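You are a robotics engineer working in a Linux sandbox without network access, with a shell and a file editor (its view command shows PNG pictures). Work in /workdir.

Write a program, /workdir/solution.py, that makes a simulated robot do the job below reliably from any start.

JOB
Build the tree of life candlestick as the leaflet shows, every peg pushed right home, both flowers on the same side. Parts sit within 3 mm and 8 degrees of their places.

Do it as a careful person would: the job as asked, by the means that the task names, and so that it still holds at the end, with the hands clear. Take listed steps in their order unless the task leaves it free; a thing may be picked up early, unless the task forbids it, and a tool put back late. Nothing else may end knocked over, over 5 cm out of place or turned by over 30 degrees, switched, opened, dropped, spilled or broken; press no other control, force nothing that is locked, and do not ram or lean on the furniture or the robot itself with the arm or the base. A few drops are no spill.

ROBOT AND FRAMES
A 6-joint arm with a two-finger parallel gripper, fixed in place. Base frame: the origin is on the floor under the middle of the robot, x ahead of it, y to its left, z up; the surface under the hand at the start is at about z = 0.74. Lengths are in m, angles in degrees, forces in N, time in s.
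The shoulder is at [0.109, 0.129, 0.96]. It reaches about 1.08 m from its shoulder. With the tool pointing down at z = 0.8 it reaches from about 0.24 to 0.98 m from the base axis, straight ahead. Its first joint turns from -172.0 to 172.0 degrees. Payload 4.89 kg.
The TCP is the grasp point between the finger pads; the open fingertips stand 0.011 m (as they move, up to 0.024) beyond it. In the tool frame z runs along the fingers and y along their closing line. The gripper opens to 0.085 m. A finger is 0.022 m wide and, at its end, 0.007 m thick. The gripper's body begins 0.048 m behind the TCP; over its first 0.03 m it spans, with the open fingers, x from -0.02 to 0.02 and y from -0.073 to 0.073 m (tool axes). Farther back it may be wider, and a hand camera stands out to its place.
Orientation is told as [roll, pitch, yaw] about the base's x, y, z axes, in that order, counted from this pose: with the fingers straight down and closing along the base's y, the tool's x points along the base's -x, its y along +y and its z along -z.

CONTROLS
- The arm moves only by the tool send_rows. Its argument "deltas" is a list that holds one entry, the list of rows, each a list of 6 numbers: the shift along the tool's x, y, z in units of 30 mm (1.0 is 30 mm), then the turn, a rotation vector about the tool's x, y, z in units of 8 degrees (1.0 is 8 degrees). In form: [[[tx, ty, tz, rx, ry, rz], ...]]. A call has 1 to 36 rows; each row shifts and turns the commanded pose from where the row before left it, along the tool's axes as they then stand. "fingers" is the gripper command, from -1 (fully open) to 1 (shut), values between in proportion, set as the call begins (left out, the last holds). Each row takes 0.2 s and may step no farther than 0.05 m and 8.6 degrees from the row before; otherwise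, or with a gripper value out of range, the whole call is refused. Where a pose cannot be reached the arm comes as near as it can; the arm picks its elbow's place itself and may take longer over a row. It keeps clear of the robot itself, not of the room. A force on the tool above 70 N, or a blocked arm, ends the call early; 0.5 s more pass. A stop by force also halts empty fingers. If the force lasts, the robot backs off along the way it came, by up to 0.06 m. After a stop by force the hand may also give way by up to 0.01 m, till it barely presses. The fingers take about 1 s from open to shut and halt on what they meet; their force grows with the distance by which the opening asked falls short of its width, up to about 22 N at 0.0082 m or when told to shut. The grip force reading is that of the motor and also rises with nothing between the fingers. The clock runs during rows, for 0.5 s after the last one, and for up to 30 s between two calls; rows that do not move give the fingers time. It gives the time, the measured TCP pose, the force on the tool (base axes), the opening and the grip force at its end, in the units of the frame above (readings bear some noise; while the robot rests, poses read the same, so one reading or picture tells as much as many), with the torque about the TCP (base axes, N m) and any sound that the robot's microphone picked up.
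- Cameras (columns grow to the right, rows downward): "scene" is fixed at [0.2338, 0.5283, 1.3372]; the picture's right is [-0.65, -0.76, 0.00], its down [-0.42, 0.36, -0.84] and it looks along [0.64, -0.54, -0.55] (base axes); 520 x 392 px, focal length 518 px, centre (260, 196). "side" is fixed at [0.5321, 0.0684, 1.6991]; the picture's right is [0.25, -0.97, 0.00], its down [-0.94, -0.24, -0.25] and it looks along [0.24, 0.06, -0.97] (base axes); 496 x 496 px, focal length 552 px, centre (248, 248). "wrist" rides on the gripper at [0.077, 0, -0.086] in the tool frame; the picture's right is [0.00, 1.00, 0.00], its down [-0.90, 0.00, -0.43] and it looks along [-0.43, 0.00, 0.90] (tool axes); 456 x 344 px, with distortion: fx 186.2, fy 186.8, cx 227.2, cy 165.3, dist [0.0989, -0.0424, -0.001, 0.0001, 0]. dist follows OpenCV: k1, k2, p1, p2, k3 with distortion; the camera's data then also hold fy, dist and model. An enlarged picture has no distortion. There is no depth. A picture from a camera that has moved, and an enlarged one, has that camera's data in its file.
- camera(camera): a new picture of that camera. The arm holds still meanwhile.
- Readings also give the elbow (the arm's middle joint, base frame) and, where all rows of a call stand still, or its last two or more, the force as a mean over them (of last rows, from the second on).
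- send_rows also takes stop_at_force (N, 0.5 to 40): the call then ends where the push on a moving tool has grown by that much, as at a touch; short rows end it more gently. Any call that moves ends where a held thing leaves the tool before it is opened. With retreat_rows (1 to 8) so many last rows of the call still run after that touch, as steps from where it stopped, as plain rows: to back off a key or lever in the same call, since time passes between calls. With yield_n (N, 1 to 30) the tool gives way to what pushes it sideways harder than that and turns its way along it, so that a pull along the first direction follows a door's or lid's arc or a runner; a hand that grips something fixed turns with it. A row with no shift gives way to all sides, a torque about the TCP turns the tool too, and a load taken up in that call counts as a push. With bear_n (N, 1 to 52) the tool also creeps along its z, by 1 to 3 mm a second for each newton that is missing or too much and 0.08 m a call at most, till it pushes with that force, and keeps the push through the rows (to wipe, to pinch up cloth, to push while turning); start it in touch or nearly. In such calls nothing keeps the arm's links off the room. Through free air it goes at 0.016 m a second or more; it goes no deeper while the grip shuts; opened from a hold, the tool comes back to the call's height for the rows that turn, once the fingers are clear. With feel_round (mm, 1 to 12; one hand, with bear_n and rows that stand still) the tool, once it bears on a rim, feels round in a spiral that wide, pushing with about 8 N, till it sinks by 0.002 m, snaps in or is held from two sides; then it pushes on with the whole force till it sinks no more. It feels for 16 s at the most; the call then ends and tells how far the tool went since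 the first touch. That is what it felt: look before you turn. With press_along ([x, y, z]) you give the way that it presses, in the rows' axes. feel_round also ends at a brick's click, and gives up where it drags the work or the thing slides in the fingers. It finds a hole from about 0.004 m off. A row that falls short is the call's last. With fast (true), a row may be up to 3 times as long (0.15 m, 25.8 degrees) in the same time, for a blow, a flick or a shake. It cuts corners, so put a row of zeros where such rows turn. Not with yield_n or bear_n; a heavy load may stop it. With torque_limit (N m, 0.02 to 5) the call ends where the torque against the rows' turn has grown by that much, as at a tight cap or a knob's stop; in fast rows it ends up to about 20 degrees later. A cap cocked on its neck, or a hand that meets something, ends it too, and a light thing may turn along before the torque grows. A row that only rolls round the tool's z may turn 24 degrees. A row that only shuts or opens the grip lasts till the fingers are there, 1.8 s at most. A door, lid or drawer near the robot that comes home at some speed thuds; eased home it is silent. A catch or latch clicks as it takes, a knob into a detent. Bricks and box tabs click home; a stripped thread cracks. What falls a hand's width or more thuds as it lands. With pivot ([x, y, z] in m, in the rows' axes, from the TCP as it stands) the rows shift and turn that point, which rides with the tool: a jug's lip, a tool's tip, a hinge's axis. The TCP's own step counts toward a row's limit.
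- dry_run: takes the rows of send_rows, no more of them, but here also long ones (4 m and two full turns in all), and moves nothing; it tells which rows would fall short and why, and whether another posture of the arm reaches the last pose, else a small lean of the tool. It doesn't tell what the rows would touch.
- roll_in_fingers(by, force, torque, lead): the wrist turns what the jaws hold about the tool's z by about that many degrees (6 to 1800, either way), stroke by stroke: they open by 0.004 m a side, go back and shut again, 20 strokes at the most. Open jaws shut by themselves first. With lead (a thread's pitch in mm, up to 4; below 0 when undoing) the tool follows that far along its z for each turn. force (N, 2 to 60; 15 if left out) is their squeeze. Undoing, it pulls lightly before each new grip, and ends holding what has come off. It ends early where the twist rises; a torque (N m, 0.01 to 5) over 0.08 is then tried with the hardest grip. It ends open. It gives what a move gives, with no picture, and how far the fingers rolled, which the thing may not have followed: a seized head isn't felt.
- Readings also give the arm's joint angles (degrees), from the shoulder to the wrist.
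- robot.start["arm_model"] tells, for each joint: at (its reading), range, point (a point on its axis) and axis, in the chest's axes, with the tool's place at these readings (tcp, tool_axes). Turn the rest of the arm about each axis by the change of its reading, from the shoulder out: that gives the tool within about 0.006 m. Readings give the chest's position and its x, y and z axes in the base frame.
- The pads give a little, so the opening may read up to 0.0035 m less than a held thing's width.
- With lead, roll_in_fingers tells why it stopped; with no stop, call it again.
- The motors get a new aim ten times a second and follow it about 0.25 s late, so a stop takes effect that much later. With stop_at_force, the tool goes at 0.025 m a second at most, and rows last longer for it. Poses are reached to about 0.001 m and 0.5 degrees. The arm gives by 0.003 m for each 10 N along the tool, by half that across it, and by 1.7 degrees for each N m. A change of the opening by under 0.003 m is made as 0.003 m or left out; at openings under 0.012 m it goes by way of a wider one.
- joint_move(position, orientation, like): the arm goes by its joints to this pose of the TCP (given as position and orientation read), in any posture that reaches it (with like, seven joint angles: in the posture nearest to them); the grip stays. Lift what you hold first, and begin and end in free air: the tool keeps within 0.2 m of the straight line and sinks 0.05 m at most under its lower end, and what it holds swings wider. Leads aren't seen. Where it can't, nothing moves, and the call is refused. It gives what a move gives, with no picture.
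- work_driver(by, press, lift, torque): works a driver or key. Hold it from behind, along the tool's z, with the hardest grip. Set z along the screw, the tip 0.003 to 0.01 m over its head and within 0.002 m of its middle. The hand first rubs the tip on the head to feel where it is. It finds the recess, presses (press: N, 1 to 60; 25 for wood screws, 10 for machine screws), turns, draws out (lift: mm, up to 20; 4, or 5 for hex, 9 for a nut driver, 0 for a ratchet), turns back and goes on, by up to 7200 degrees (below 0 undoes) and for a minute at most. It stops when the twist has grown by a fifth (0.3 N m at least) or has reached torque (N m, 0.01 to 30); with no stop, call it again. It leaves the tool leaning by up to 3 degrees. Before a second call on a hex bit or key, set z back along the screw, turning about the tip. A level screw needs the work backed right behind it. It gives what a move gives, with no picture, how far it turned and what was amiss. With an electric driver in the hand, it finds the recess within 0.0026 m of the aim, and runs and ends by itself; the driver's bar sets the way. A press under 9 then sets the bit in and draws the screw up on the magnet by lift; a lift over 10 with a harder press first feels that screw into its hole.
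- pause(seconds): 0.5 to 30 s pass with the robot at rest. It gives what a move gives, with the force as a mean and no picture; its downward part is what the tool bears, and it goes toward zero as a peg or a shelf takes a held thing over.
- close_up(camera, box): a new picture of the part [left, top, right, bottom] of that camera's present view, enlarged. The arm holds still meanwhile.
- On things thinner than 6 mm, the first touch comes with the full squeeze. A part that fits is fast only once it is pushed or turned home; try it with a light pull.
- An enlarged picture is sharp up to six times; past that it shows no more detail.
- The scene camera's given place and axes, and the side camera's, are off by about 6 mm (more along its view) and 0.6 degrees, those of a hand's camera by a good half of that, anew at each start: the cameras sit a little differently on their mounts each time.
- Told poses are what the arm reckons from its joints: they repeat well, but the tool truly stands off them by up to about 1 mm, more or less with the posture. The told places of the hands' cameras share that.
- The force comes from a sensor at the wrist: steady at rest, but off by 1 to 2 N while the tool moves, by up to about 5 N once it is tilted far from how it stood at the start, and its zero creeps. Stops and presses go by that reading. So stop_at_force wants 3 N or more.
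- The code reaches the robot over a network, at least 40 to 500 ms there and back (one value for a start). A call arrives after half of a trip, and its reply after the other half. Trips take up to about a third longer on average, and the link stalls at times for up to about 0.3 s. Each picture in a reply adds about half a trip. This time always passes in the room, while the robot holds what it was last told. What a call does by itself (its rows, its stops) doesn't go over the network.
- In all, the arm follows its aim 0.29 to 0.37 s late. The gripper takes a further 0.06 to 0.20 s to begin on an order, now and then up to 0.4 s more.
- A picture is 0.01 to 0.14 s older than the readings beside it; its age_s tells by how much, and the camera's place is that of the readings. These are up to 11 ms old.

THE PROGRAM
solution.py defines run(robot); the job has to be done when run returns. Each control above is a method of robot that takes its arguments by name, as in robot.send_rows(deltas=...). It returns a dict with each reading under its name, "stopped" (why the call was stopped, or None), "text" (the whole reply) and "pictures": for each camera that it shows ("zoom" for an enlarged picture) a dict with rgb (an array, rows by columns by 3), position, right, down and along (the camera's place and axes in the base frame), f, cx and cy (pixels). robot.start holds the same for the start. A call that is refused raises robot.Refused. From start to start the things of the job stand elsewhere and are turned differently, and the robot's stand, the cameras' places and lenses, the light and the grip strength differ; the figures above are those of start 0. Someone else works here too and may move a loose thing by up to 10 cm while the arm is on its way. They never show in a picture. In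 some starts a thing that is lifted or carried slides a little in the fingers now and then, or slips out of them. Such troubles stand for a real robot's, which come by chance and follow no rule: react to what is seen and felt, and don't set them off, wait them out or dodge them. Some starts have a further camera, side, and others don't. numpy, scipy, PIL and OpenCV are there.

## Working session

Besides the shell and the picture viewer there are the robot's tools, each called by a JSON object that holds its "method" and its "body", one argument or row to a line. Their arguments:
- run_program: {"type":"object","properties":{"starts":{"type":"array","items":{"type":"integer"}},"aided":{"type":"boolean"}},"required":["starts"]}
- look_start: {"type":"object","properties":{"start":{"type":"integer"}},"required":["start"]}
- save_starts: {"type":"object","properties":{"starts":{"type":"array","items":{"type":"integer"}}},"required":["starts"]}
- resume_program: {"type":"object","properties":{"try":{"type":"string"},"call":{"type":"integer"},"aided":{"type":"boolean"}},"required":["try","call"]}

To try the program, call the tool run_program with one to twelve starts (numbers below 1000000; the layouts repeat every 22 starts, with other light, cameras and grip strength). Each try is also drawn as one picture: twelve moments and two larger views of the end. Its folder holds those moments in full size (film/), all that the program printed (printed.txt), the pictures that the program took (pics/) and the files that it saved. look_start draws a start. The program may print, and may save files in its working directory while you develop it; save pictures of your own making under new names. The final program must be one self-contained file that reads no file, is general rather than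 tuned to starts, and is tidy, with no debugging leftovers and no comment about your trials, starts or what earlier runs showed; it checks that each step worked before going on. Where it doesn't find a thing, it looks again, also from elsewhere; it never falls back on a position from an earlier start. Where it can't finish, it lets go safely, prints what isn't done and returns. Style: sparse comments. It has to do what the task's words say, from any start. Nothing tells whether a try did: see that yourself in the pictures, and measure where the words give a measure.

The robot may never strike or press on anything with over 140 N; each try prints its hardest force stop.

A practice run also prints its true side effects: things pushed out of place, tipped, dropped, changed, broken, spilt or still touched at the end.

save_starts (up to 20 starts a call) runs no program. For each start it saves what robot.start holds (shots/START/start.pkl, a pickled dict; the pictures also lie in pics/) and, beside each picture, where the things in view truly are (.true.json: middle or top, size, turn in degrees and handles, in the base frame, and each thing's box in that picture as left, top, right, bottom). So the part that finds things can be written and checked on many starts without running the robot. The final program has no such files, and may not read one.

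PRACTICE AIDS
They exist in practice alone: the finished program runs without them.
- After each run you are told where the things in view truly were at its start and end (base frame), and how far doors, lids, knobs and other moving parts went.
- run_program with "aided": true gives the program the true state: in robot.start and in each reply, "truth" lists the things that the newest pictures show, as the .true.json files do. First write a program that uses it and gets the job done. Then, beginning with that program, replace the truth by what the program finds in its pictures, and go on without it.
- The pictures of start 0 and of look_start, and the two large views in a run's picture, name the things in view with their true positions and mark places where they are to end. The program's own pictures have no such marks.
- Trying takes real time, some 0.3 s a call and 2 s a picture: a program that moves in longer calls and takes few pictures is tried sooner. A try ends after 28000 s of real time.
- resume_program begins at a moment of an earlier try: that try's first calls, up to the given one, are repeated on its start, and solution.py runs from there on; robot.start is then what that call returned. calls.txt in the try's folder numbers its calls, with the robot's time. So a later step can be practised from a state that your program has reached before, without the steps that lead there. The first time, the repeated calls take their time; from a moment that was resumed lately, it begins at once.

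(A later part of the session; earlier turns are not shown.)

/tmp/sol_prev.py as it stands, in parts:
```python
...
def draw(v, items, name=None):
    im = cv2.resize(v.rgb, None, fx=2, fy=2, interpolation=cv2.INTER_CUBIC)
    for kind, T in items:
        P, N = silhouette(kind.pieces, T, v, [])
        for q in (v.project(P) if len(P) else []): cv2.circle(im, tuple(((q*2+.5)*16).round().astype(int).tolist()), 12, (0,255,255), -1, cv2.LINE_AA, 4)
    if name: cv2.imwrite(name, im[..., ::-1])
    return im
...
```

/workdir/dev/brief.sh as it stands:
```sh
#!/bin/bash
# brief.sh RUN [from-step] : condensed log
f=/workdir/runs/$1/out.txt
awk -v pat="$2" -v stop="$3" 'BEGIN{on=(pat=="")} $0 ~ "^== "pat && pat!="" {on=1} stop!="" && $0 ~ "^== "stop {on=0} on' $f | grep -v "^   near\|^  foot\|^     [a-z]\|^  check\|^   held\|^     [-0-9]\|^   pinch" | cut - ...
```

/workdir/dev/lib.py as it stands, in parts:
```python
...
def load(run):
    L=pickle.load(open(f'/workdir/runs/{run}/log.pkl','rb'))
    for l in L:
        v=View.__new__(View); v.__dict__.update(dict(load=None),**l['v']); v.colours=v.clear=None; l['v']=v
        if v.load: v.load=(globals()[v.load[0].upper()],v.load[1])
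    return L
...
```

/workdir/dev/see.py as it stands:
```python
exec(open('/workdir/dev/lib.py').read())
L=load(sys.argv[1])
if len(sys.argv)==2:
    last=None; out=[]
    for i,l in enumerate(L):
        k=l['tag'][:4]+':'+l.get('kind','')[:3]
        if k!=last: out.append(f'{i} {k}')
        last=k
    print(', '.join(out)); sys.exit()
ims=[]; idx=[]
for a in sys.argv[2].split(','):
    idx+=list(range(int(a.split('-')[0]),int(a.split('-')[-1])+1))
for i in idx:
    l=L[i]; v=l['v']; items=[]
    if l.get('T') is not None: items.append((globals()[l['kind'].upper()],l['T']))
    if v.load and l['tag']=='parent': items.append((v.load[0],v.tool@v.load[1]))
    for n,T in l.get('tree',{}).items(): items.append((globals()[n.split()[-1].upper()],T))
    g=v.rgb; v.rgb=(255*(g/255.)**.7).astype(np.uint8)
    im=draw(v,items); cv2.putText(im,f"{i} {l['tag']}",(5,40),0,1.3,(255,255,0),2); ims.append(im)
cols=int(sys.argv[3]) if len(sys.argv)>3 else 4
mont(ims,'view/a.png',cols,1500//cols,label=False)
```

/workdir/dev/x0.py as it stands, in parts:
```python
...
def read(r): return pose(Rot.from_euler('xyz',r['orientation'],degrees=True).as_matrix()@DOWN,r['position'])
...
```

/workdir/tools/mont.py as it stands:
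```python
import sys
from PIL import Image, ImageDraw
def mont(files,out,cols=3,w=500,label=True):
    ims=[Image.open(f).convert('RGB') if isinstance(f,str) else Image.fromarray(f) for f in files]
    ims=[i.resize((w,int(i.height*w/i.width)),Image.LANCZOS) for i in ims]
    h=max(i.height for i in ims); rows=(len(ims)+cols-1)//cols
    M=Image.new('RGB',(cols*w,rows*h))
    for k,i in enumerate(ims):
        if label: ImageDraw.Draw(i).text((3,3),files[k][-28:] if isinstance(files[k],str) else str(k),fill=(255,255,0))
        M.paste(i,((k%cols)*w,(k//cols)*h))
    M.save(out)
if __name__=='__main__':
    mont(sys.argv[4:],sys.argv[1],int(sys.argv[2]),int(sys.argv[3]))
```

{"method": "run_program", "body": {
  "starts": [2,11,4,7],
  "aided": true
}}

```text
start 2: the program ran to its end; ended at 1127 s after 664 calls; force stops 0; side effects: none; picture: runs/024_start2/film.png
truly, at the start (base frame, m): candlestick foot middle [0.731, 0.02, 0.755], turned -69.0 degrees; clay trunk middle [0.679, -0.172, 0.802], turned 20.0 degrees; clay bough middle [0.578, 0.112, 0.784], turned 46.0 degrees; clay wreath middle [0.649, 0.102, 0.809], turned 46.0 degrees; clay bird middle [1.004, -0.082, 0.758], turned -131.0 degrees; candle socket middle [0.744, -0.244, 0.753], turned 151.0 degrees; candle middle [0.909, -0.065, 0.78], turned -45.0 degrees; clay flower middle [0.874, -0.027, 0.754], turned 169.0 degrees; candle socket middle [0.622, -0.088, 0.753], turned 11.0 degrees; candle middle [0.946, -0.102, 0.78], turned -45.0 degrees; clay flower middle [0.93, -0.222, 0.754], turned 145.0 degrees; clay ash dish middle [0.516, 0.226, 0.748], turned -45.0 degrees; brown mailer right inner wall middle [0.392, 0.252, 0.741], turned to 0.0 degrees (shut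 90.0, open 0.0); incense packet middle [0.442, 0.152, 0.749], turned 41.0 degrees; brown mailer right wall top middle [0.368, 0.276, 0.741], turned to 0.0 degrees (shut 90.0, open 0.0); brown mailer right outer wall middle [0.343, 0.301, 0.741], turned to -0.0 degrees (shut 90.0, open 0.0)
truly, at the end (base frame, m): candlestick foot middle [0.731, 0.02, 0.755], turned -69.0 degrees; clay trunk middle [0.732, 0.02, 0.814], turned 111.0 degrees; clay bough middle [0.731, 0.02, 0.852], turned 111.0 degrees; clay wreath middle [0.731, 0.02, 0.903], turned 111.0 degrees; clay bird middle [0.732, 0.02, 0.959], turned -69.0 degrees; candle socket middle [0.708, 0.082, 0.876], turned 66.0 degrees; candle middle [0.708, 0.082, 0.91], turned -30.0 degrees; clay flower middle [0.712, 0.052, 0.844], turned 114.0 degrees; candle socket middle [0.755, -0.041, 0.876], turned -16.0 degrees; candle middle [0.755, -0.041, 0.91], turned 14.0 degrees; clay flower middle [0.738, -0.016, 0.844], turned -73.0 degrees; pegged painting block middle [0.6, 0.091, 0.756], turned -44.0 degrees
truly, parts that move: brown mailer right inner wall turns from 90 (shut) to 0 (open) degrees: 0 at the start, 0 to 0 on the way, 0 at the end; brown mailer right wall top turns from 90 (shut) to 0 (open) degrees: 0 at the start, 0 to 0 on the way, 0 at the end; brown mailer right outer wall turns from 90 (shut) to 0 (open) degrees: -0 at the start, -0 to -0 on the way, -0 at the end
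not home: left candle. | LEFT [] JAM 0 SLID 2

start 11: the program ran to its end; ended at 1162 s after 612 calls; force stops 0; side effects: none; picture: runs/024_start11/film.png
truly, at the start (base frame, m): candlestick foot middle [0.734, 0.071, 0.755], turned 173.0 degrees; clay trunk middle [0.627, 0.122, 0.802], turned -144.0 degrees; clay bough middle [0.529, 0.228, 0.784], turned 52.0 degrees; clay wreath middle [0.601, 0.225, 0.809], turned 52.0 degrees; clay bird middle [0.932, 0.07, 0.758], turned 111.0 degrees; candle socket middle [0.557, -0.079, 0.753], turned -120.0 degrees; candle middle [0.839, 0.006, 0.78], turned -45.0 degrees; clay flower middle [0.772, -0.061, 0.763], turned -45.0 degrees; candle socket middle [0.876, -0.097, 0.753], turned 63.0 degrees; candle middle [0.875, -0.031, 0.78], turned -45.0 degrees; clay flower middle [0.706, -0.167, 0.754], turned 158.0 degrees; drilled painting block middle [0.806, -0.064, 0.749], turned -45.0 degrees
truly, at the end (base frame, m): candlestick foot middle [0.734, 0.072, 0.755], turned 173.0 degrees; clay trunk middle [0.734, 0.072, 0.814], turned -6.0 degrees; clay bough middle [0.734, 0.071, 0.852], turned 174.0 degrees; clay wreath middle [0.734, 0.071, 0.903], turned -6.0 degrees; clay bird middle [0.735, 0.072, 0.959], turned -7.0 degrees; candle socket middle [0.799, 0.065, 0.876], turned 165.0 degrees; candle middle [0.8, 0.065, 0.91], turned 159.0 degrees; clay flower middle [0.697, 0.068, 0.844], turned 172.0 degrees; candle socket middle [0.669, 0.078, 0.876], turned 144.0 degrees; candle middle [0.669, 0.077, 0.91], turned -126.0 degrees; clay flower middle [0.77, 0.061, 0.844], turned -10.0 degrees
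truly, parts that move: brown mailer right inner wall turns from 90 (shut) to 0 (open) degrees: 0 at the start, 0 to 0 on the way, 0 at the end; brown mailer right wall top turns from 90 (shut) to 0 (open) degrees: 0 at the start, 0 to 0 on the way, 0 at the end
LEFT [] JAM 0 SLID 1

start 4: the program ran to its end; ended at 1581 s after 871 calls; force stops 0; side effects: none; picture: runs/024_start4/film.png
truly, at the start (base frame, m): candlestick foot middle [0.803, 0.099, 0.755], turned -76.0 degrees; clay trunk middle [0.7, 0.149, 0.802], turned 119.0 degrees; clay bough middle [0.64, 0.278, 0.784], turned 37.0 degrees; clay wreath middle [0.709, 0.256, 0.809], turned 37.0 degrees; clay bird middle [0.948, -0.102, 0.758], turned -93.0 degrees; candle socket middle [1.003, 0.115, 0.753], turned -98.0 degrees; candle middle [0.945, 0.041, 0.78], turned -45.0 degrees; clay flower middle [0.796, -0.121, 0.754], turned -138.0 degrees; candle socket middle [0.927, 0.175, 0.753], turned 114.0 degrees; candle middle [0.981, 0.004, 0.78], turned -45.0 degrees; clay flower middle [0.916, -0.15, 0.753], turned -176.0 degrees; incense packet middle [0.477, 0.258, 0.749], turned 41.0 degrees; brown mailer right inner wall middle [0.427, 0.358, 0.741], turned to 0.0 degrees (shut 90.0, open 0.0); brown mailer right front ear middle [0.311, 0.355, 0.741], turned to -0.0 degrees (shut 90.0, open 0.0); brown mailer right wall top middle [0.403, 0.382, 0.741], turned to 0.0 degrees (shut 90.0, open 0.0); brown mailer right outer wall middle [0.378, 0.407, 0.741], turned to -0.0 degrees (shut 90.0, open 0.0)
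truly, at the end (base frame, m): candlestick foot middle [0.817, 0.114, 0.755], turned -57.0 degrees; clay trunk middle [0.817, 0.114, 0.814], turned 123.0 degrees; clay bough middle [0.817, 0.114, 0.852], turned 123.0 degrees; clay wreath middle [0.817, 0.114, 0.903], turned 123.0 degrees; clay bird middle [0.818, 0.112, 0.959], turned -57.0 degrees; candle socket middle [0.781, 0.17, 0.876], turned 126.0 degrees; candle middle [0.853, 0.059, 0.91], turned -28.0 degrees; clay flower middle [0.791, 0.139, 0.844], turned 125.0 degrees; candle socket middle [0.853, 0.058, 0.876], turned -151.0 degrees; candle middle [0.782, 0.17, 0.91], turned -166.0 degrees; clay flower middle [0.831, 0.08, 0.844], turned -61.0 degrees
truly, parts that move: brown mailer right inner wall turns from 90 (shut) to 0 (open) degrees: 0 at the start, 0 to 0 on the way, 0 at the end; brown mailer right front ear turns from 90 (shut) to 0 (open) degrees: -0 at the start, -0 to -0 on the way, -0 at the end; brown mailer right wall top turns from 90 (shut) to 0 (open) degrees: 0 at the start, 0 to 0 on the way, 0 at the end; brown mailer right outer wall turns from 90 (shut) to 0 (open) degrees: -0 at the start, -0 to -0 on the way, -0 at the end
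the bough has slipped out. | the right flower does not go in. | LEFT [] JAM 13 SLID 5

start 7: the program ran to its end; ended at 1139 s after 590 calls; force stops 0; side effects: none; picture: runs/024_start7/film.png
truly, at the start (base frame, m): candlestick foot middle [0.729, 0.112, 0.755], turned 53.0 degrees; clay trunk middle [0.629, 0.036, 0.802], turned -80.0 degrees; clay bough middle [0.547, 0.194, 0.784], turned 34.0 degrees; clay wreath middle [0.614, 0.17, 0.809], turned 34.0 degrees; clay bird middle [0.624, -0.062, 0.758], turned -98.0 degrees; candle socket middle [0.812, 0.061, 0.753], turned 151.0 degrees; candle middle [0.803, -0.03, 0.78], turned -45.0 degrees; clay flower middle [0.654, -0.234, 0.749], turned 161.0 degrees; candle socket middle [0.678, -0.014, 0.753], turned -133.0 degrees; candle middle [0.84, -0.066, 0.78], turned -45.0 degrees; clay flower middle [0.709, -0.222, 0.754], turned 144.0 degrees; drilled painting block middle [0.771, -0.099, 0.749], turned -45.0 degrees; pegged painting block middle [0.563, 0.169, 0.756], turned -56.0 degrees; incense packet middle [0.336, 0.187, 0.749], turned 41.0 degrees
truly, at the end (base frame, m): candlestick foot middle [0.729, 0.112, 0.755], turned 52.0 degrees; clay trunk middle [0.729, 0.113, 0.814], turned 53.0 degrees; clay bough middle [0.729, 0.113, 0.852], turned -127.0 degrees; clay wreath middle [0.729, 0.114, 0.903], turned -127.0 degrees; clay bird middle [0.729, 0.113, 0.959], turned -126.0 degrees; candle socket middle [0.769, 0.166, 0.876], turned 0.0 degrees; candle middle [0.769, 0.165, 0.91], turned 173.0 degrees; clay flower middle [0.702, 0.089, 0.844], turned -126.0 degrees; candle socket middle [0.69, 0.061, 0.876], turned -169.0 degrees; candle middle [0.69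, 0.062, 0.91], turned -22.0 degrees; clay flower middle [0.746, 0.147, 0.844], turned 52.0 degrees
truly, parts that move: brown mailer right inner wall turns from 90 (shut) to 0 (open) degrees: 0 at the start, 0 to 0 on the way, 0 at the end; brown mailer right wall top turns from 90 (shut) to 0 (open) degrees: 0 at the start, 0 to 0 on the way, 0 at the end
LEFT [] JAM 0 SLID 0
```

```bash
cd /workdir; W=165 dev/brief.sh 024_start4 "right flower" "wreath" | grep -v "^   track" | head -120
```

```text
== right flower 478.5
  locate [ 914.8 -135.2  751.4] z[  3.8 -57.2] yaw 0.8 met 0.90 moved [-0.3607 -0.1503  0.091 ]
  grasp [20.  0. 29.] z[-57.3   0. ] yaw 180.0 lean -90 open 44 tool [ 911.2 -164.2  771.1] z[15.6  0.2] yaw -86.2
   grip t=513.8 [ 911.  -164.5  771.1] aim-at [-0.8 -2.4 -0.8] F [-0.4 -0.4  0. ] M [0.1, -0.09, 0.03] w 0.026 37.5  
   parent met 0.85 [-0.4  0.3 -0.1] z[ 0.5 -0.3] yaw -0.9
   miss [ 0.2 -0.   0.4] z[ 0.1 -0. ] yaw 0.2
   inside 0.0 met 0.90 [ 0.2202 -0.1169] [803.1 100.6 829.1] z[-0.1 -1. ] yaw -74.8 [-2.3   0.07 -0.62]
   inside 0.4 met 1.00 [ 0.247  -0.3994] [803.8 101.4 829.1] z[-0.  -1.3] yaw -72.4 [-2.63 -0.07 -0.96]
   JAM 0.0 0.0
   parent met 0.92 [ 0.1 -0.4 -0.2] z[ 0.5 -0. ] yaw -0.4
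   miss [-0.6  0.2  0.3] z[0.1 0. ] yaw 0.3
   miss [0.1 0.  0.3] z[-1.3  0.7] yaw 0.4
   inside -1.2 met 1.00 [1.6648 0.078 ] [805.5 102.  828.9] z[ 0.2 -2.1] yaw -71.0 [-2.72 -0.28 -0.69]
   inside -1.7 met 1.00 [ 2.2077 -0.2941] [808.7 103.8 829. ] z[ 0.2 -2.3] yaw -68.2 [-3.18 -1.17 -0.62]
   JAM -0.0012 0.0
   parent met 1.00 [ 0.8 -1.6 -0.4] z[0.6 0. ] yaw -0.6
   miss [ 1.  -1.4  0. ] z[0.  0.3] yaw 0.1
   miss [ 1.  -1.  -0.1] z[-0.1  0.3] yaw 0.2
   miss [ 0.6 -0.6 -0.2] z[-0.3  0.2] yaw 0.1
   inside 2.1 met 1.00 [-1.1389 -0.2881] [807.8 102.8 828.5] z[ 0.6 -3.3] yaw -70.6 [-5.02 -4.46  9.3 ]
   inside 2.4 met 1.00 [-0.4661 -0.4787] [810.1 103.6 828.6] z[ 0.7 -3.6] yaw -70.0 [-4.97 -4.07  9.14]
   inside 3.3 met 0.97 [-0.3211 -0.827 ] [810.8 104.4 828.6] z[ 0.8 -3.9] yaw -68.6 [-5.69 -4.96 10.71]
   JAM 0.0012 0.0
   parent met 1.00 [-0.8 -5.5 -0.8] z[ 0.6 -0.1] yaw -2.3
   miss [-1.5  1.3 -0.8] z[-0.8 -0.1] yaw -0.6
   miss [-1.2  1.  -0.5] z[0.  0.3] yaw -0.0
   miss [-1.3  1.1  0.2] z[0.1 0.3] yaw -0.2
   inside 1.8 met 0.97 [ 0.6405 -1.4623] [805.5 103.2 827.7] z[ 0.9 -4.4] yaw -71.9 [-2.05 -0.43 -1.19]
   inside 4.5 met 0.96 [-0.4284 -1.2393] [805.5 103.2 827.7] z[ 0.9 -4.5] yaw -71.8 [-2.25 -0.21 -0.17]
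   inside 4.6 met 0.92 [ 0.0406 -1.3339] [806.5 104.  827.8] z[ 0.9 -4.5] yaw -69.9 [-2.86 -1.57  0.79]
   inside 4.7 met 0.91 [ 0.1538 -1.4288] [808.1 104.3 827.8] z[ 0.8 -4.4] yaw -67.5 [-3.07 -2.07  1.34]
   JAM 0.0 0.0011
   parent met 0.93 [-1.2 -5.5 -0.6] z[ 0.2 -0. ] yaw -2.5
   miss [ 0.4 -1.1 -0.1] z[0. 0.] yaw 0.3
   miss [ 0.7 -0.7 -0. ] z[-0.3  0.6] yaw 0.2
   miss [ 0.1 -0.8  0.1] z[0.3 0. ] yaw -0.2
   inside 2.9 met 1.00 [-0.8774 -0.5536] [803.9 105.4 827.3] z[ 0.9 -4.9] yaw -74.1 [-0.91 -5.06  6.34]
   inside 2.8 met 1.00 [-0.6499 -0.7992] [805.8 106.8 827.4] z[ 0.9 -5.1] yaw -72.6 [-2.96 -4.71  5.78]
   inside 3.0 met 1.00 [-0.4672 -0.9301] [807.3 107.5 827.5] z[ 1.  -5.2] yaw -71.4 [-3.49 -3.8   6.07]
   JAM 0.0 -0.0011
   parent met 1.00 [-0.5 -3.6 -0.4] z[ 0.2 -0.2] yaw -3.1
   miss [-1.5  1.1  0.6] z[ 0.1 -0.1] yaw -0.5
   miss [-0.9  1.1  0.4] z[ 0.1 -0.1] yaw 0.2
   miss [ 0.1  0.8 -0.5] z[ 0.1 -0.5] yaw 0.1
   inside -3.4 met 0.83 [ 2.1351 -0.3891] [804.8 109.1 827.3] z[ 0.9 -5.8] yaw -68.3 [-2.34 -0.72 -1.06]
   inside 1.4 met 0.93 [ 1.4087 -1.4122] [804.3 110.4 827.4] z[ 0.8 -5.6] yaw -67.7 [-2.27 -0.39 -1.28]
   inside 1.2 met 0.93 [ 2.3184 -1.311 ] [806.4 112.5 827.6] z[ 0.8 -5.5] yaw -66.5 [-2.72 -2.37  0.8 ]
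   JAM -0.0024 0.0
   parent met 0.97 [ 0.  -2.4 -0.2] z[-0.1 -0.4] yaw -4.7
   miss [ 1.6 -1.7  0.1] z[-0.2  0.1] yaw 0.2
   miss [ 1.3 -1.4  0.1] z[-0.4  0.6] yaw 0.4
   miss [ 0.2 -0.8 -0.8] z[ 0.2 -0.3] yaw -0.1
   inside 0.0 met 0.87 [-3.5235 -0.0256] [805.4 113.1 827.5] z[ 0.5 -5.9] yaw -71.4 [-3.53 -6.39  9.05]
   inside -0.2 met 0.87 [-3.491  -0.0936] [806.6 114.6 827.6] z[ 0.5 -6.1] yaw -70.1 [-3.72 -4.52  7.66]
   JAM 0.0024 0.0
   parent met 0.86 [-1.4 -1.  -0.3] z[ 0.1 -0.2] yaw -1.8
   miss [ 1.9  0.5 -0.3] z[-9.3  0.6] yaw -0.7
   miss [0.1 1.  0.1] z[0.2 0.3] yaw -0.2
   miss [ 0.  -0.3 -0.4] z[-0.  -0.1] yaw 0.3
   inside -0.2 met 0.93 [-0.8233 -0.4617] [807.3 115.  827.4] z[ 0.3 -6. ] yaw -72.4 [-3.08 -0.93  0.02]
   inside 0.1 met 0.96 [-0.5744 -0.307 ] [809.6 115.1 827.4] z[ 0.2 -5.9] yaw -71.6 [-3.35 -1.13  0.73]
   JAM 0.0012 0.0011
   parent met 0.96 [-0.1 -3.7 -0.2] z[-0.1 -0. ] yaw -0.8
   miss [-0.3 -0.3  0.2] z[-0.  0.] yaw 0.5
   miss [0.  0.  0.2] z[-0.4 -0.9] yaw 0.4
   inside -3.6 met 0.83 [1.0354 1.5687] [808.1 115.7 827.3] z[ 0.1 -6.1] yaw -67.2 [-3.13 -0.57 -1.29]
   inside -3.8 met 0.86 [2.2967 1.6834] [810.  116.3 827.4] z[ 0.1 -6.1] yaw -61.0 [-3.68 -1.04 -1.09]
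   JAM -0.0012 -0.0011
   parent met 0.85 [ 0.3 -0.4 -0.1] z[ 0.  -0.4] yaw -3.1
   miss [ 1.4 -0.8  0.4] z[0.  0.2] yaw 0.1
   miss [ 0.9 -1.1 -0.7] z[-0.1  0.2] yaw 0.1
   miss [ 0.9 -0.3  0. ] z[-0.2  0.1] yaw -0.2
   inside -3.3 met 0.92 [-0.2565  0.6659] [812.6 117.1 827.5] z[-0.3 -6.3] yaw -59.9 [-3.64 -1.09 -1.59]
   inside -2.0 met 0.88 [-1.0717  0.33  ] [815.4 119.  827.7] z[-0.3 -6.3] yaw -59.9 [-4.26 -2.28  0.83]
   JAM 0.0012 -0.0011
   parent met 0.84 [-0.3 -1.5 -0.1] z[ 0.  -0.1] yaw -0.4
   miss [ 0.5  0.2 -0.6] z[-0.3 -0.4] yaw 0.1
   miss [-0.2  0.1  0.7] z[1.  0.1] yaw -0.2
   inside -1.8 met 0.85 [ 1.4389 -0.6273] [816.  119.3 827.7] z[-0.5 -6.4] yaw -58.0 [-3.27 -1.26 -1.36]
   inside -1.1 met 0.73 [ 1.2693 -0.6725] [818.  121.  827.9] z[-0.6 -6.4] yaw -55.2 [-3.31 -0.32 -2.9 ]
   JAM -0.0012 0.0011
   parent met 0.88 [-0.1 -2.6 -0.1] z[-0.  -0.1] yaw -0.5
   miss [ 0.  -0.9  0.5] z[0.1 0.4] yaw -0.2
   miss [-0.6  0.5  0.2] z[-0.1  0.4] yaw -0.2
   miss [ 0.  -0.2 -0.6] z[-0.1  0.8] yaw -0.3
   inside -2.2 met 0.91 [4.8662 1.8073] [818.2 119.9 827.7] z[-0.7 -6.3] yaw -51.1 [-3.29 -0.64 -1.51]
   inside -1.9 met 0.88 [4.1746 2.5007] [821.6 121.  828. ] z[-0.8 -6.3] yaw -48.2 [-3.3  -0.95 -1.56]
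   JAM -0.0036000000000000003 0.0
   parent met 0.87 [ 0.5 -1.4 -0.1] z[-0.1 -0.1] yaw -1.4
   miss [ 0.5 -0.5 -1. ] z[-2.2 -0.7] yaw -0.6
   miss [ 0.4 -0.1  0.3] z[-0.2  0.3] yaw -0.3
   miss [0.1 0.  0.5] z[ 0.8 -0.3] yaw -0.2
   inside -0.4 met 0.87 [-2.9783 -0.477 ] [822.2 120.4 827.9] z[-1.  -6.5] yaw -49.8 [-2.02 -2.39  1.34]
   inside -0.4 met 0.89 [-2.8648 -0.3554] [823.  121.2 828. ] z[-1.  -6.6] yaw -48.3 [-3.32 -2.51  1.14]
   JAM 0.0036000000000000003 0.0
   parent met 0.86 [-1.  -2.9 -0.1] z[-0.3 -0.1] yaw -0.9
Looking again: the right flower does not go in.
survey ['wreath [707.5 256.9 760.5] z[ 0.1 -0. ] yaw 36.6', 'socket [1001.9  116.5  739.1] z[0. 0.] yaw 11.9', 'socket [926.5 175.6 739. ] z[0.  0.1] yaw -31.8', 'fl
== right flower 822.9
  locate [711.7 -19.6 741.5] z[-43.7  26.1] yaw -179.8 met 0.90 moved [ 0.1438  0.1343 -0.1863]
  grasp [ 0.  13.9 38.1] z[  0.  -49.6] yaw 90.0 lean 60 open 44 tool [686.1  -8.4 770.9] z[9.3 8.9] yaw -38.1
   grip t=860.9 [685.5  -8.  770.4] aim-at [-1.2 -1.1 -1.9] F [-0.  -1.3 -0.8] M [0.17, -0.03, 0.05] w 0.026 38.1  
   parent met 0.98 [ 0.4 -0.3 -0.1] z[ 0.4 -0.1] yaw 0.2
   miss [-0.9 -0.3  0.1] z[-0.2  0.1] yaw -0.2
   miss [ 0.   0.3 -0.2] z[-1.2 -0.4] yaw -0.0
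   inside 2.1 met 1.00 [ 0.3607 -0.3398] [817.2 114.9 829.1] z[-0.  -0.3] yaw -51.4 [-0.06 -1.84 -1.22]
   inside 5.4 met 1.00 [-0.4336 -0.2334] [817.1 115.  829.1] z[-0.  -0.2] yaw -51.5 [ 0.15 -2.19 -1.5 ]
   inside 7.6 met 1.00 [-0.231  -0.4213] [817.2 115.2 829.1] z[-0.1 -0.3] yaw -51.5 [-0.07 -2.18 -1.25]
   inside 10.6 met 1.00 [-0.0438 -0.36  ] [817.4 115.1 829.1] z[-0.1 -0.3] yaw -51.4 [-0.15 -2.03 -1.2 ]
```

```bash
cd /workdir && python3 dev/see.py 024_start4 | cut -c1-1500; awk '/^== right flower/{n++} n==1' runs/024_start4/out.txt | grep "track\|held\|near" | head -14 | cut -c1-170
```

```text
0 pan:, 4 dots:, 10 loca:tru, 12 appr:tru, 15 grip:tru, 16 trac:tru, 17 pare:foo, 20 trac:tru, 24 tree:, 26 loca:bou, 28 appr:bou, 31 grip:bou, 32 pan:, 36 tree:, 38 loca:bou, 40 appr:bou, 43 grip:bou, 44 trac:bou, 45 pare:tru, 48 trac:bou, 51 tree:, 53 loca:flo, 55 appr:flo, 58 grip:flo, 59 trac:flo, 60 pare:bou, 63 trac:flo, 67 pare:bou, 72 tree:, 76 loca:flo, 78 appr:flo, 81 grip:flo, 82 trac:flo, 83 pare:bou, 86 trac:flo, 89 pare:bou, 92 trac:flo, 94 pare:bou, 97 trac:flo, 100 pare:bou, 104 trac:flo, 107 pare:bou, 112 trac:flo, 115 pare:bou, 119 trac:flo, 122 pare:bou, 126 trac:flo, 129 pare:bou, 132 trac:flo, 135 pare:bou, 138 trac:flo, 140 pare:bou, 143 trac:flo, 146 pare:bou, 149 trac:flo, 151 pare:bou, 154 trac:flo, 157 pare:bou, 160 trac:flo, 163 pare:bou, 166 trac:flo, 167 pan:, 171 tree:, 173 loca:flo, 175 appr:flo, 178 grip:flo, 179 trac:flo, 180 pare:bou, 183 trac:flo, 187 pare:bou, 191 tree:, 195 loca:wre, 197 appr:wre, 200 grip:wre, 201 trac:wre, 202 pare:tru, 205 trac:wre, 209 tree:, 211 loca:soc, 213 appr:soc, 216 grip:soc, 217 trac:soc, 218 pare:bou, 221 trac:soc, 226 tree:, 228 loca:soc, 230 appr:soc, 233 grip:soc, 234 trac:soc, 235 pare:bou, 238 trac:soc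, 242 tree:, 244 loca:can, 246 appr:can, 249 grip:can, 250 trac:can, 251 pare:soc, 254 trac:can, 259 tree:, 261 loca:can, 263 appr:can, 266 grip:can, 267 trac:can, 268 pare:soc, 271 trac:can, 275 tree:, 277 loca:bir, 279 appr:bir, 282 grip:bir, 283 trac:bir, 284 pare:wre, 287 trac:bir, 290 tree:
   near met 0.96 0.96 [-0.0872 -0.2531 -0.389 ] tool off [ -2.0319  -0.8041 -69.5614]
   near met 0.96 0.97 [-0.1305 -0.2228 -0.4672] tool off [  0.3924  -0.2122 -30.7149]
   near met 0.97 0.99 [-0.1068 -0.1088 -0.672 ] tool off [-0.6813 -0.2776 -0.2744]
   held [ 0.2  0.3 -0.2] z[-0.1  0.3] yaw -0.7
   track [200 0.22 0.24] [0.  0.  0.5] met 0.87 [-0. -0. -0.] [-0.2 -0.  -0.2] tip [-29.57   0.37  20.34]
   track [200 0.43 0.43] [0. 0. 0.] met 0.88 [-0.  -0.1 -0. ] [-0.2 -0.  -0.1] tip [-29.58   0.32  20.34]
   track [200 0.45 0.45] [0. 0. 0.] met 0.95 [-0. -0. -0.] [-0.2 -0.   0. ] tip [-29.58   0.31  20.33]
   track [200 0.47 0.47] [0. 0. 0.] met 0.93 [-0.  -0.1 -0. ] [-0.1 -0.1  0. ] tip [-29.59   0.27  20.31]
   track [200 0.42 0.42] [0. 0. 0.] met 0.93 [-0.  -0.1 -0. ] [-0.1 -0.1 -0. ] tip [-29.58   0.28  20.32]
   track [200 0.47 0.47] [0. 0. 0.] met 0.90 [-0.  -0.1 -0. ] [-0.2 -0.1 -0. ] tip [-29.58   0.28  20.31]
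   track [200 0.39 0.39] [0. 0. 0.] met 0.93 [-0.  -0.1 -0. ] [-0.1 -0.1  0.1] tip [-29.57   0.21  20.32]
   track [200 0.51 0.51] [0. 0. 0.] met 0.93 [-0.  -0.1 -0. ] [-0.  -0.1  0.1] tip [-29.58   0.23  20.32]
   track [200 0.45 0.45] [0. 0. 0.] met 0.90 [-0.  -0.1 -0. ] [ 0.  -0.1  0.1] tip [-29.6    0.18  20.3 ]
   track [200 0.15 0.23] [ 0.6  1.  -4.8] met 0.81 loose 0.94 SLID [-0.8 -0.   0.7] [-0.2 -1.3  0.2] tip [-30.36   0.27  20.72]
```

```bash
cd /workdir && python3 dev/see.py 024_start4 76,78,81,83-91 4
```

```text
(no output)
```

View /workdir/view/a.png

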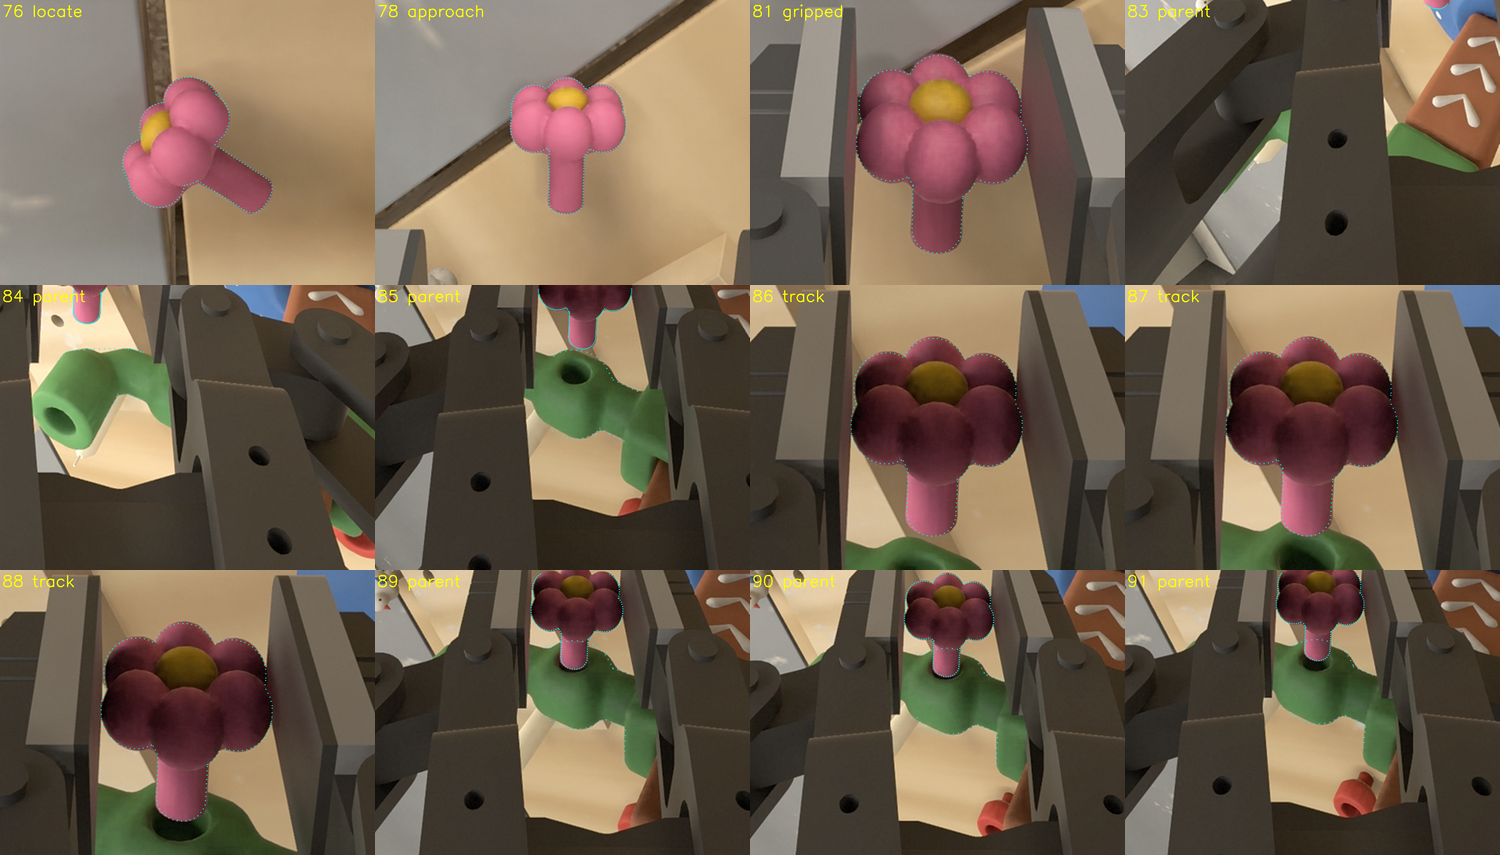

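```bash
cd /workdir && for r in runs/02[2-4]_start*; do echo -n "$(basename $r): "; awk '/^== /{if(s)printf "%s j%d; ", s, j; s=$2 (NF>3?substr($3,1,2):""); j=0} /^  grasp/{for(i=1;i<=NF;i++) if($i=="lean") s=s " " $(i+1)} /JAM/{j++} END{printf "%s j%d\n", s, j}' $r/out.txt | sed 's/ j0//g'; done; awk '/^== left candle/{on=1} /^== right candle/{on=0} on' runs/024_start2/out.txt | grep -v "^   near\|^  foot" | cut -c1-150 | grep -v "^     \(trunk\|bough\|wreath\|.* flower\)"
```

```text
022_start0: trunk 10; bough -20; leftfl 40 j6; trunk; trunk; trunk; trunk; trunk; trunk; trunk; trunk; trunk; trunk; trunk; trunk
022_start1: trunk 10; bough -20; leftfl 50 j6; trunk; trunk; trunk; trunk; trunk; trunk; trunk; trunk; trunk; trunk; trunk; trunk
022_start3: trunk 10; bough -20; leftfl 40; rightfl 40; wreath 10 j4; leftso 20; rightso 20; rightso 170 180 180 180; rightso 180 180 180 180; rightso 180 180 180 180; rightso 180 180 180 180; rightso 180 180 180 180; rightso 180 180 180 180; rightso 180 180 180 180; rightso 180 180 180 180; rightso 180 180 180 180
023_start0: trunk 10; bough -20; leftfl 40 j2; rightfl 40; wreath 10; leftso; leftso 20; rightso 120 30; leftca 20; rightca 50; rightca 50; bird 10
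023_start2: trunk 10; bough -20; leftfl 30; rightfl -130; rightfl -130; rightfl -130
023_start5: trunk 10; bough -20; leftfl 40; rightfl 60 j2; wreath 10; leftso 10; rightso 20; leftca 20 j1; rightca 20; bird 10 j1
024_start11: trunk 10; bough -20; leftfl 40; rightfl -150 90; wreath 10; leftso 10; rightso 20; leftca 20; rightca 20; bird -0
024_start2: trunk 10; bough -20; leftfl 30; rightfl -150 -90; wreath 10; leftso 20; rightso 20; leftca 20; rightca 20; leftca; bird 30
024_start4: trunk 10; bough 20; bough 20; leftfl 40; rightfl -90 j13; rightfl 60; wreath 10; leftso 40; rightso 30; leftca 20; rightca 20; bird 20
024_start7: trunk 10; bough -20; leftfl 40; rightfl 60; wreath 10; leftso 20; rightso 20; leftca 20; rightca 20; bird 10
== left candle 803.9
  locate [910.  -65.6 749.7] z[ 0.  -0.1] yaw 6.5 met 1.02 moved [-1.1224 -0.2544  0.8012]
  grasp [-5.   0.  49.6] z[19.6  0. ] yaw 180.0 lean 20 open 31 tool [909.4 -60.8 799.4] z[  2.2 -19.4] yaw 96.5
   grip t=831.4 [909.6 -61.  798.3] aim-at [-1.4  0.5  1.7] F [ 0.1  0.8 -0.4] M [-0.03, 0.05, -0.01] w 0.0127 28.9  
   held [-0.   0.1 -0. ] z[0.  0.2] yaw 0.1
   track [200 0.35 0.36] [-0.2  1.   0.2] met 0.96 [0.1 0.  0.1] [-0.  0.  0.] tip [12.59 -0.02 47.85]
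   parent met 0.96 [0.1 0.3 0. ] z[ 0.3 -0.5] yaw 1.0
   track [200 0.40 0.42] [ 0.1 -0.2  0.2] met 1.00 [ 0.  -0.1  0. ] [-0.1  0.   0. ] tip [12.54 -0.15 47.79]
   track [200 0.48 0.49] [ 0.1 -0.2  0.2] met 0.99 [ 0.1 -0.1  0. ] [-0.   0.1 -0. ] tip [12.59 -0.15 47.83]
   track [200 0.52 0.52] [0. 0. 0.] met 1.00 [ 0.1 -0.1  0. ] [-0.1  0.   0. ] tip [12.57 -0.11 47.83]
   miss [ 0.3  0.7 -0.3] z[ 0.1 -0.3] yaw -0.1
   track [200 0.51 0.51] [0. 0. 0.] met 1.00 [ 0.  -0.1 -0. ] [-0.1  0.1  0. ] tip [12.58 -0.13 47.78]
   miss [ 0.3 -0.2 -0.2] z[0.4 0.7] yaw -0.1
   track [200 0.55 0.55] [0. 0. 0.] met 1.00 [ 0.  -0.1 -0. ] [-0.2  0.1  0. ] tip [12.59 -0.13 47.77]
   miss [ 0.3 -0.1 -0.1] z[0.4 0.7] yaw -0.1
     12.6 [0. 0. 0.] [0.1 1.2]
     11.4 [0.1 0.  0.1] [0.1 1. ]
     10.5 [ 0.2 -0.1  0.2] [-0.1  1. ]
     9.4 [ 0.2 -0.1  0.2] [0.2 1.1]
     8.4 [ 0.  -0.2  0.6] [-0.1  1. ]
     7.4 [-0.  -0.2  0.4] [0.1 0.9]
     6.6 [ 0.  -0.2  0.3] [0. 1.]
     2.7 [-0.  -0.2  0.1] [0. 1.]
     1.9 [-0.2 -0.3  0.2] [-0.1  0.9]
     0.7 [-0.2 -0.3  0.3] [0.1 0.9]
     -0.2 [ 0.  -0.4  0.3] [0.1 0.9]
     -0.9 [-0.   0.1  1.2] [0.1 1. ]
     -1.7 [0.1 0.1 1.3] [0.  0.9]
  check [732.2  20.  740. ] z[0. 0.] yaw -68.9 
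     left socket 1.00 [0.1 0.2 0.2] 1.4 yaw 7.4
     right socket 0.89 [-0.1  0.   0.6] 1.2 yaw -0.8
     left candle 0.75 [-0.4  0.4  0. ] 3.6 yaw 3.6
== left candle 1017.8
  check [732.3  20.  740. ] z[0. 0.] yaw -69.0 
     left socket 0.99 [0.1 0.4 0.2] 1.1 yaw 9.6
     right socket 0.92 [-0.4 -0.   0.6] 0.8 yaw 3.0
     left candle 0.76 [-0.8  1.5 -0.6] 0.9 yaw 0.8
     right candle 0.47 [-2.1  0.7  0.7] 5.3 yaw 0.7
== bird 1027.2
  locate [1005.6  -81.1  740.4] z[-0.1  0. ] yaw -132.1 met 1.02 moved [ 0.0398 -0.1401  0.7161]
  grasp [ 4.9  0.  38.5] z[-28.6   0. ] yaw 0.0 lean 30 open 34 tool [1002.3  -84.7  778.9] z[19.3 21.2] yaw -132.1
   grip t=1054.7 [1002.1  -85.   779.3] aim-at [ 0.3  2.7 -0.1] F [ 0.9 -1.2 -1.2] M [0.15, 0.01, 0.12] w 0.0159 29.2  
   held [-0.1  0.1  0.1] z[0.1 0.2] yaw 0.3
   track [200 0.08 0.10] [ 0.  -0.5  0.2] met 1.00 [0.1 0.  0. ] [0.1 0.  0.1] tip [15.32 -0.12 35.67]
   parent met 0.93 [ 0.1 -0.1 -0.1] z[-0.2 -0.4] yaw -0.2
   track [200 0.43 0.44] [ 0.   0.2 -0.2] met 1.00 [0. 0. 0.] [0.1 0.  0.1] tip [15.3  -0.14 35.67]
   track [200 0.43 0.43] [0.  0.2 0. ] met 1.00 [0. 0. 0.] [0.1 0.  0.2] tip [15.31 -0.12 35.67]
   track [200 0.43 0.44] [0.1 0.5 0.2] met 1.00 [0.1 0.  0. ] [0.1 0.  0.1] tip [15.32 -0.12 35.67]
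   miss [ 0.1  0.3 -0.1] z[0.2 0.1] yaw 0.3
   track [200 0.46 0.46] [0. 0. 0.] met 1.00 [0.1 0.  0. ] [0.1 0.  0.1] tip [15.32 -0.11 35.67]
   miss [ 0.  -0.1  0. ] z[0.3 0.6] yaw 0.3
     10.5 [0. 0. 0.] [-0.  -0.1]
     9.4 [ 0.1  0.  -0. ] [0.1 0.2]
     8.4 [ 0.1 -0.1  0.3] [-0.2  0. ]
     7.5 [ 0.  -0.1  0.2] [ 0.1 -0.2]
     6.6 [0.1 0.  0.3] [0.1 0. ]
     5.4 [0.1 0.1 0.2] [0.1 0.1]
     4.5 [0.1 0.3 0.1] [0.2 0. ]
     1.4 [0.  0.2 0.1] [0.1 0. ]
     0.3 [0.  0.2 0. ] [-0.1 -0.1]
     -0.2 [0.2 0.1 1.4] [ 0.  -0.2]
     -0.2 [0.1 0.3 3. ] [ 0.  -0.3]
     -0.2 [ 0.3 -0.3  5.3] [0.1 0.2]
  check [732.1  19.7 739.9] z[0. 0.] yaw -68.9 
     left socket 0.96 [-0.   0.6  0. ] 1.2 yaw 3.8
     right socket 0.98 [-0.7 -0.3  0.6] 0.6 yaw -8.0
     left candle 0.86 [ 0.3  0.9 -1. ] 1.8 yaw 2.2
     right candle 0.77 [-3.1  1.4 -1.4] 0.4 yaw 2.0
     bird 0.73 [-1.5  0.9 -0.7] 2.3 yaw -1.1
  check [732.2  19.9 739.6] z[0. 0.] yaw -68.9 
     left socket 0.99 [0.4 0.3 0.5] 2.4 yaw -1.5
     right socket 0.92 [0.1 0.4 0.2] 1.0 yaw -5.6
     left candle 0.90 [ 0.2 -1.1 -0. ] 1.8 yaw -1.3
     right candle 0.41 [-2.   0.1  0.3] 3.3 yaw 1.4
     bird 0.77 [-0.7 -0.4 -0.5] 2.0 yaw -0.7
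LEFT []
```

```bash
cd /workdir && python3 dev/see.py 024_start2 | tr ',' '\n' | tail -14 | tr '\n' ','; python3 - <<'EOF'
exec(open('/workdir/dev/lib.py').read())
L=load('024_start2'); idx=[i for i,l in enumerate(L) if l['tag']=='tree' and any('right candle' in k for k in l['tree'])]
print(idx)
ims=[]
for i in idx[:2]+idx[-4:]:
    l=L[i]; v=l['v']; items=[(globals()[n.split()[-1].upper()],T) for n,T in l['tree'].items() if 'candle' in n or 'bird' in n]
    ims.append(draw(v,items))
mont(ims,'view/a.png',3,520,label=False)
EOF
```

```text
 165 grip:can, 166 trac:can, 167 pare:soc, 170 trac:can, 174 tree:, 178 pan:, 182 tree:, 186 loca:bir, 188 appr:bir, 191 grip:bir, 192 trac:bir, 193 pare:wre, 196 trac:bir, 200 tree:,[174, 175, 176, 177, 182, 183, 184, 185, 200, 201, 202, 203]
```

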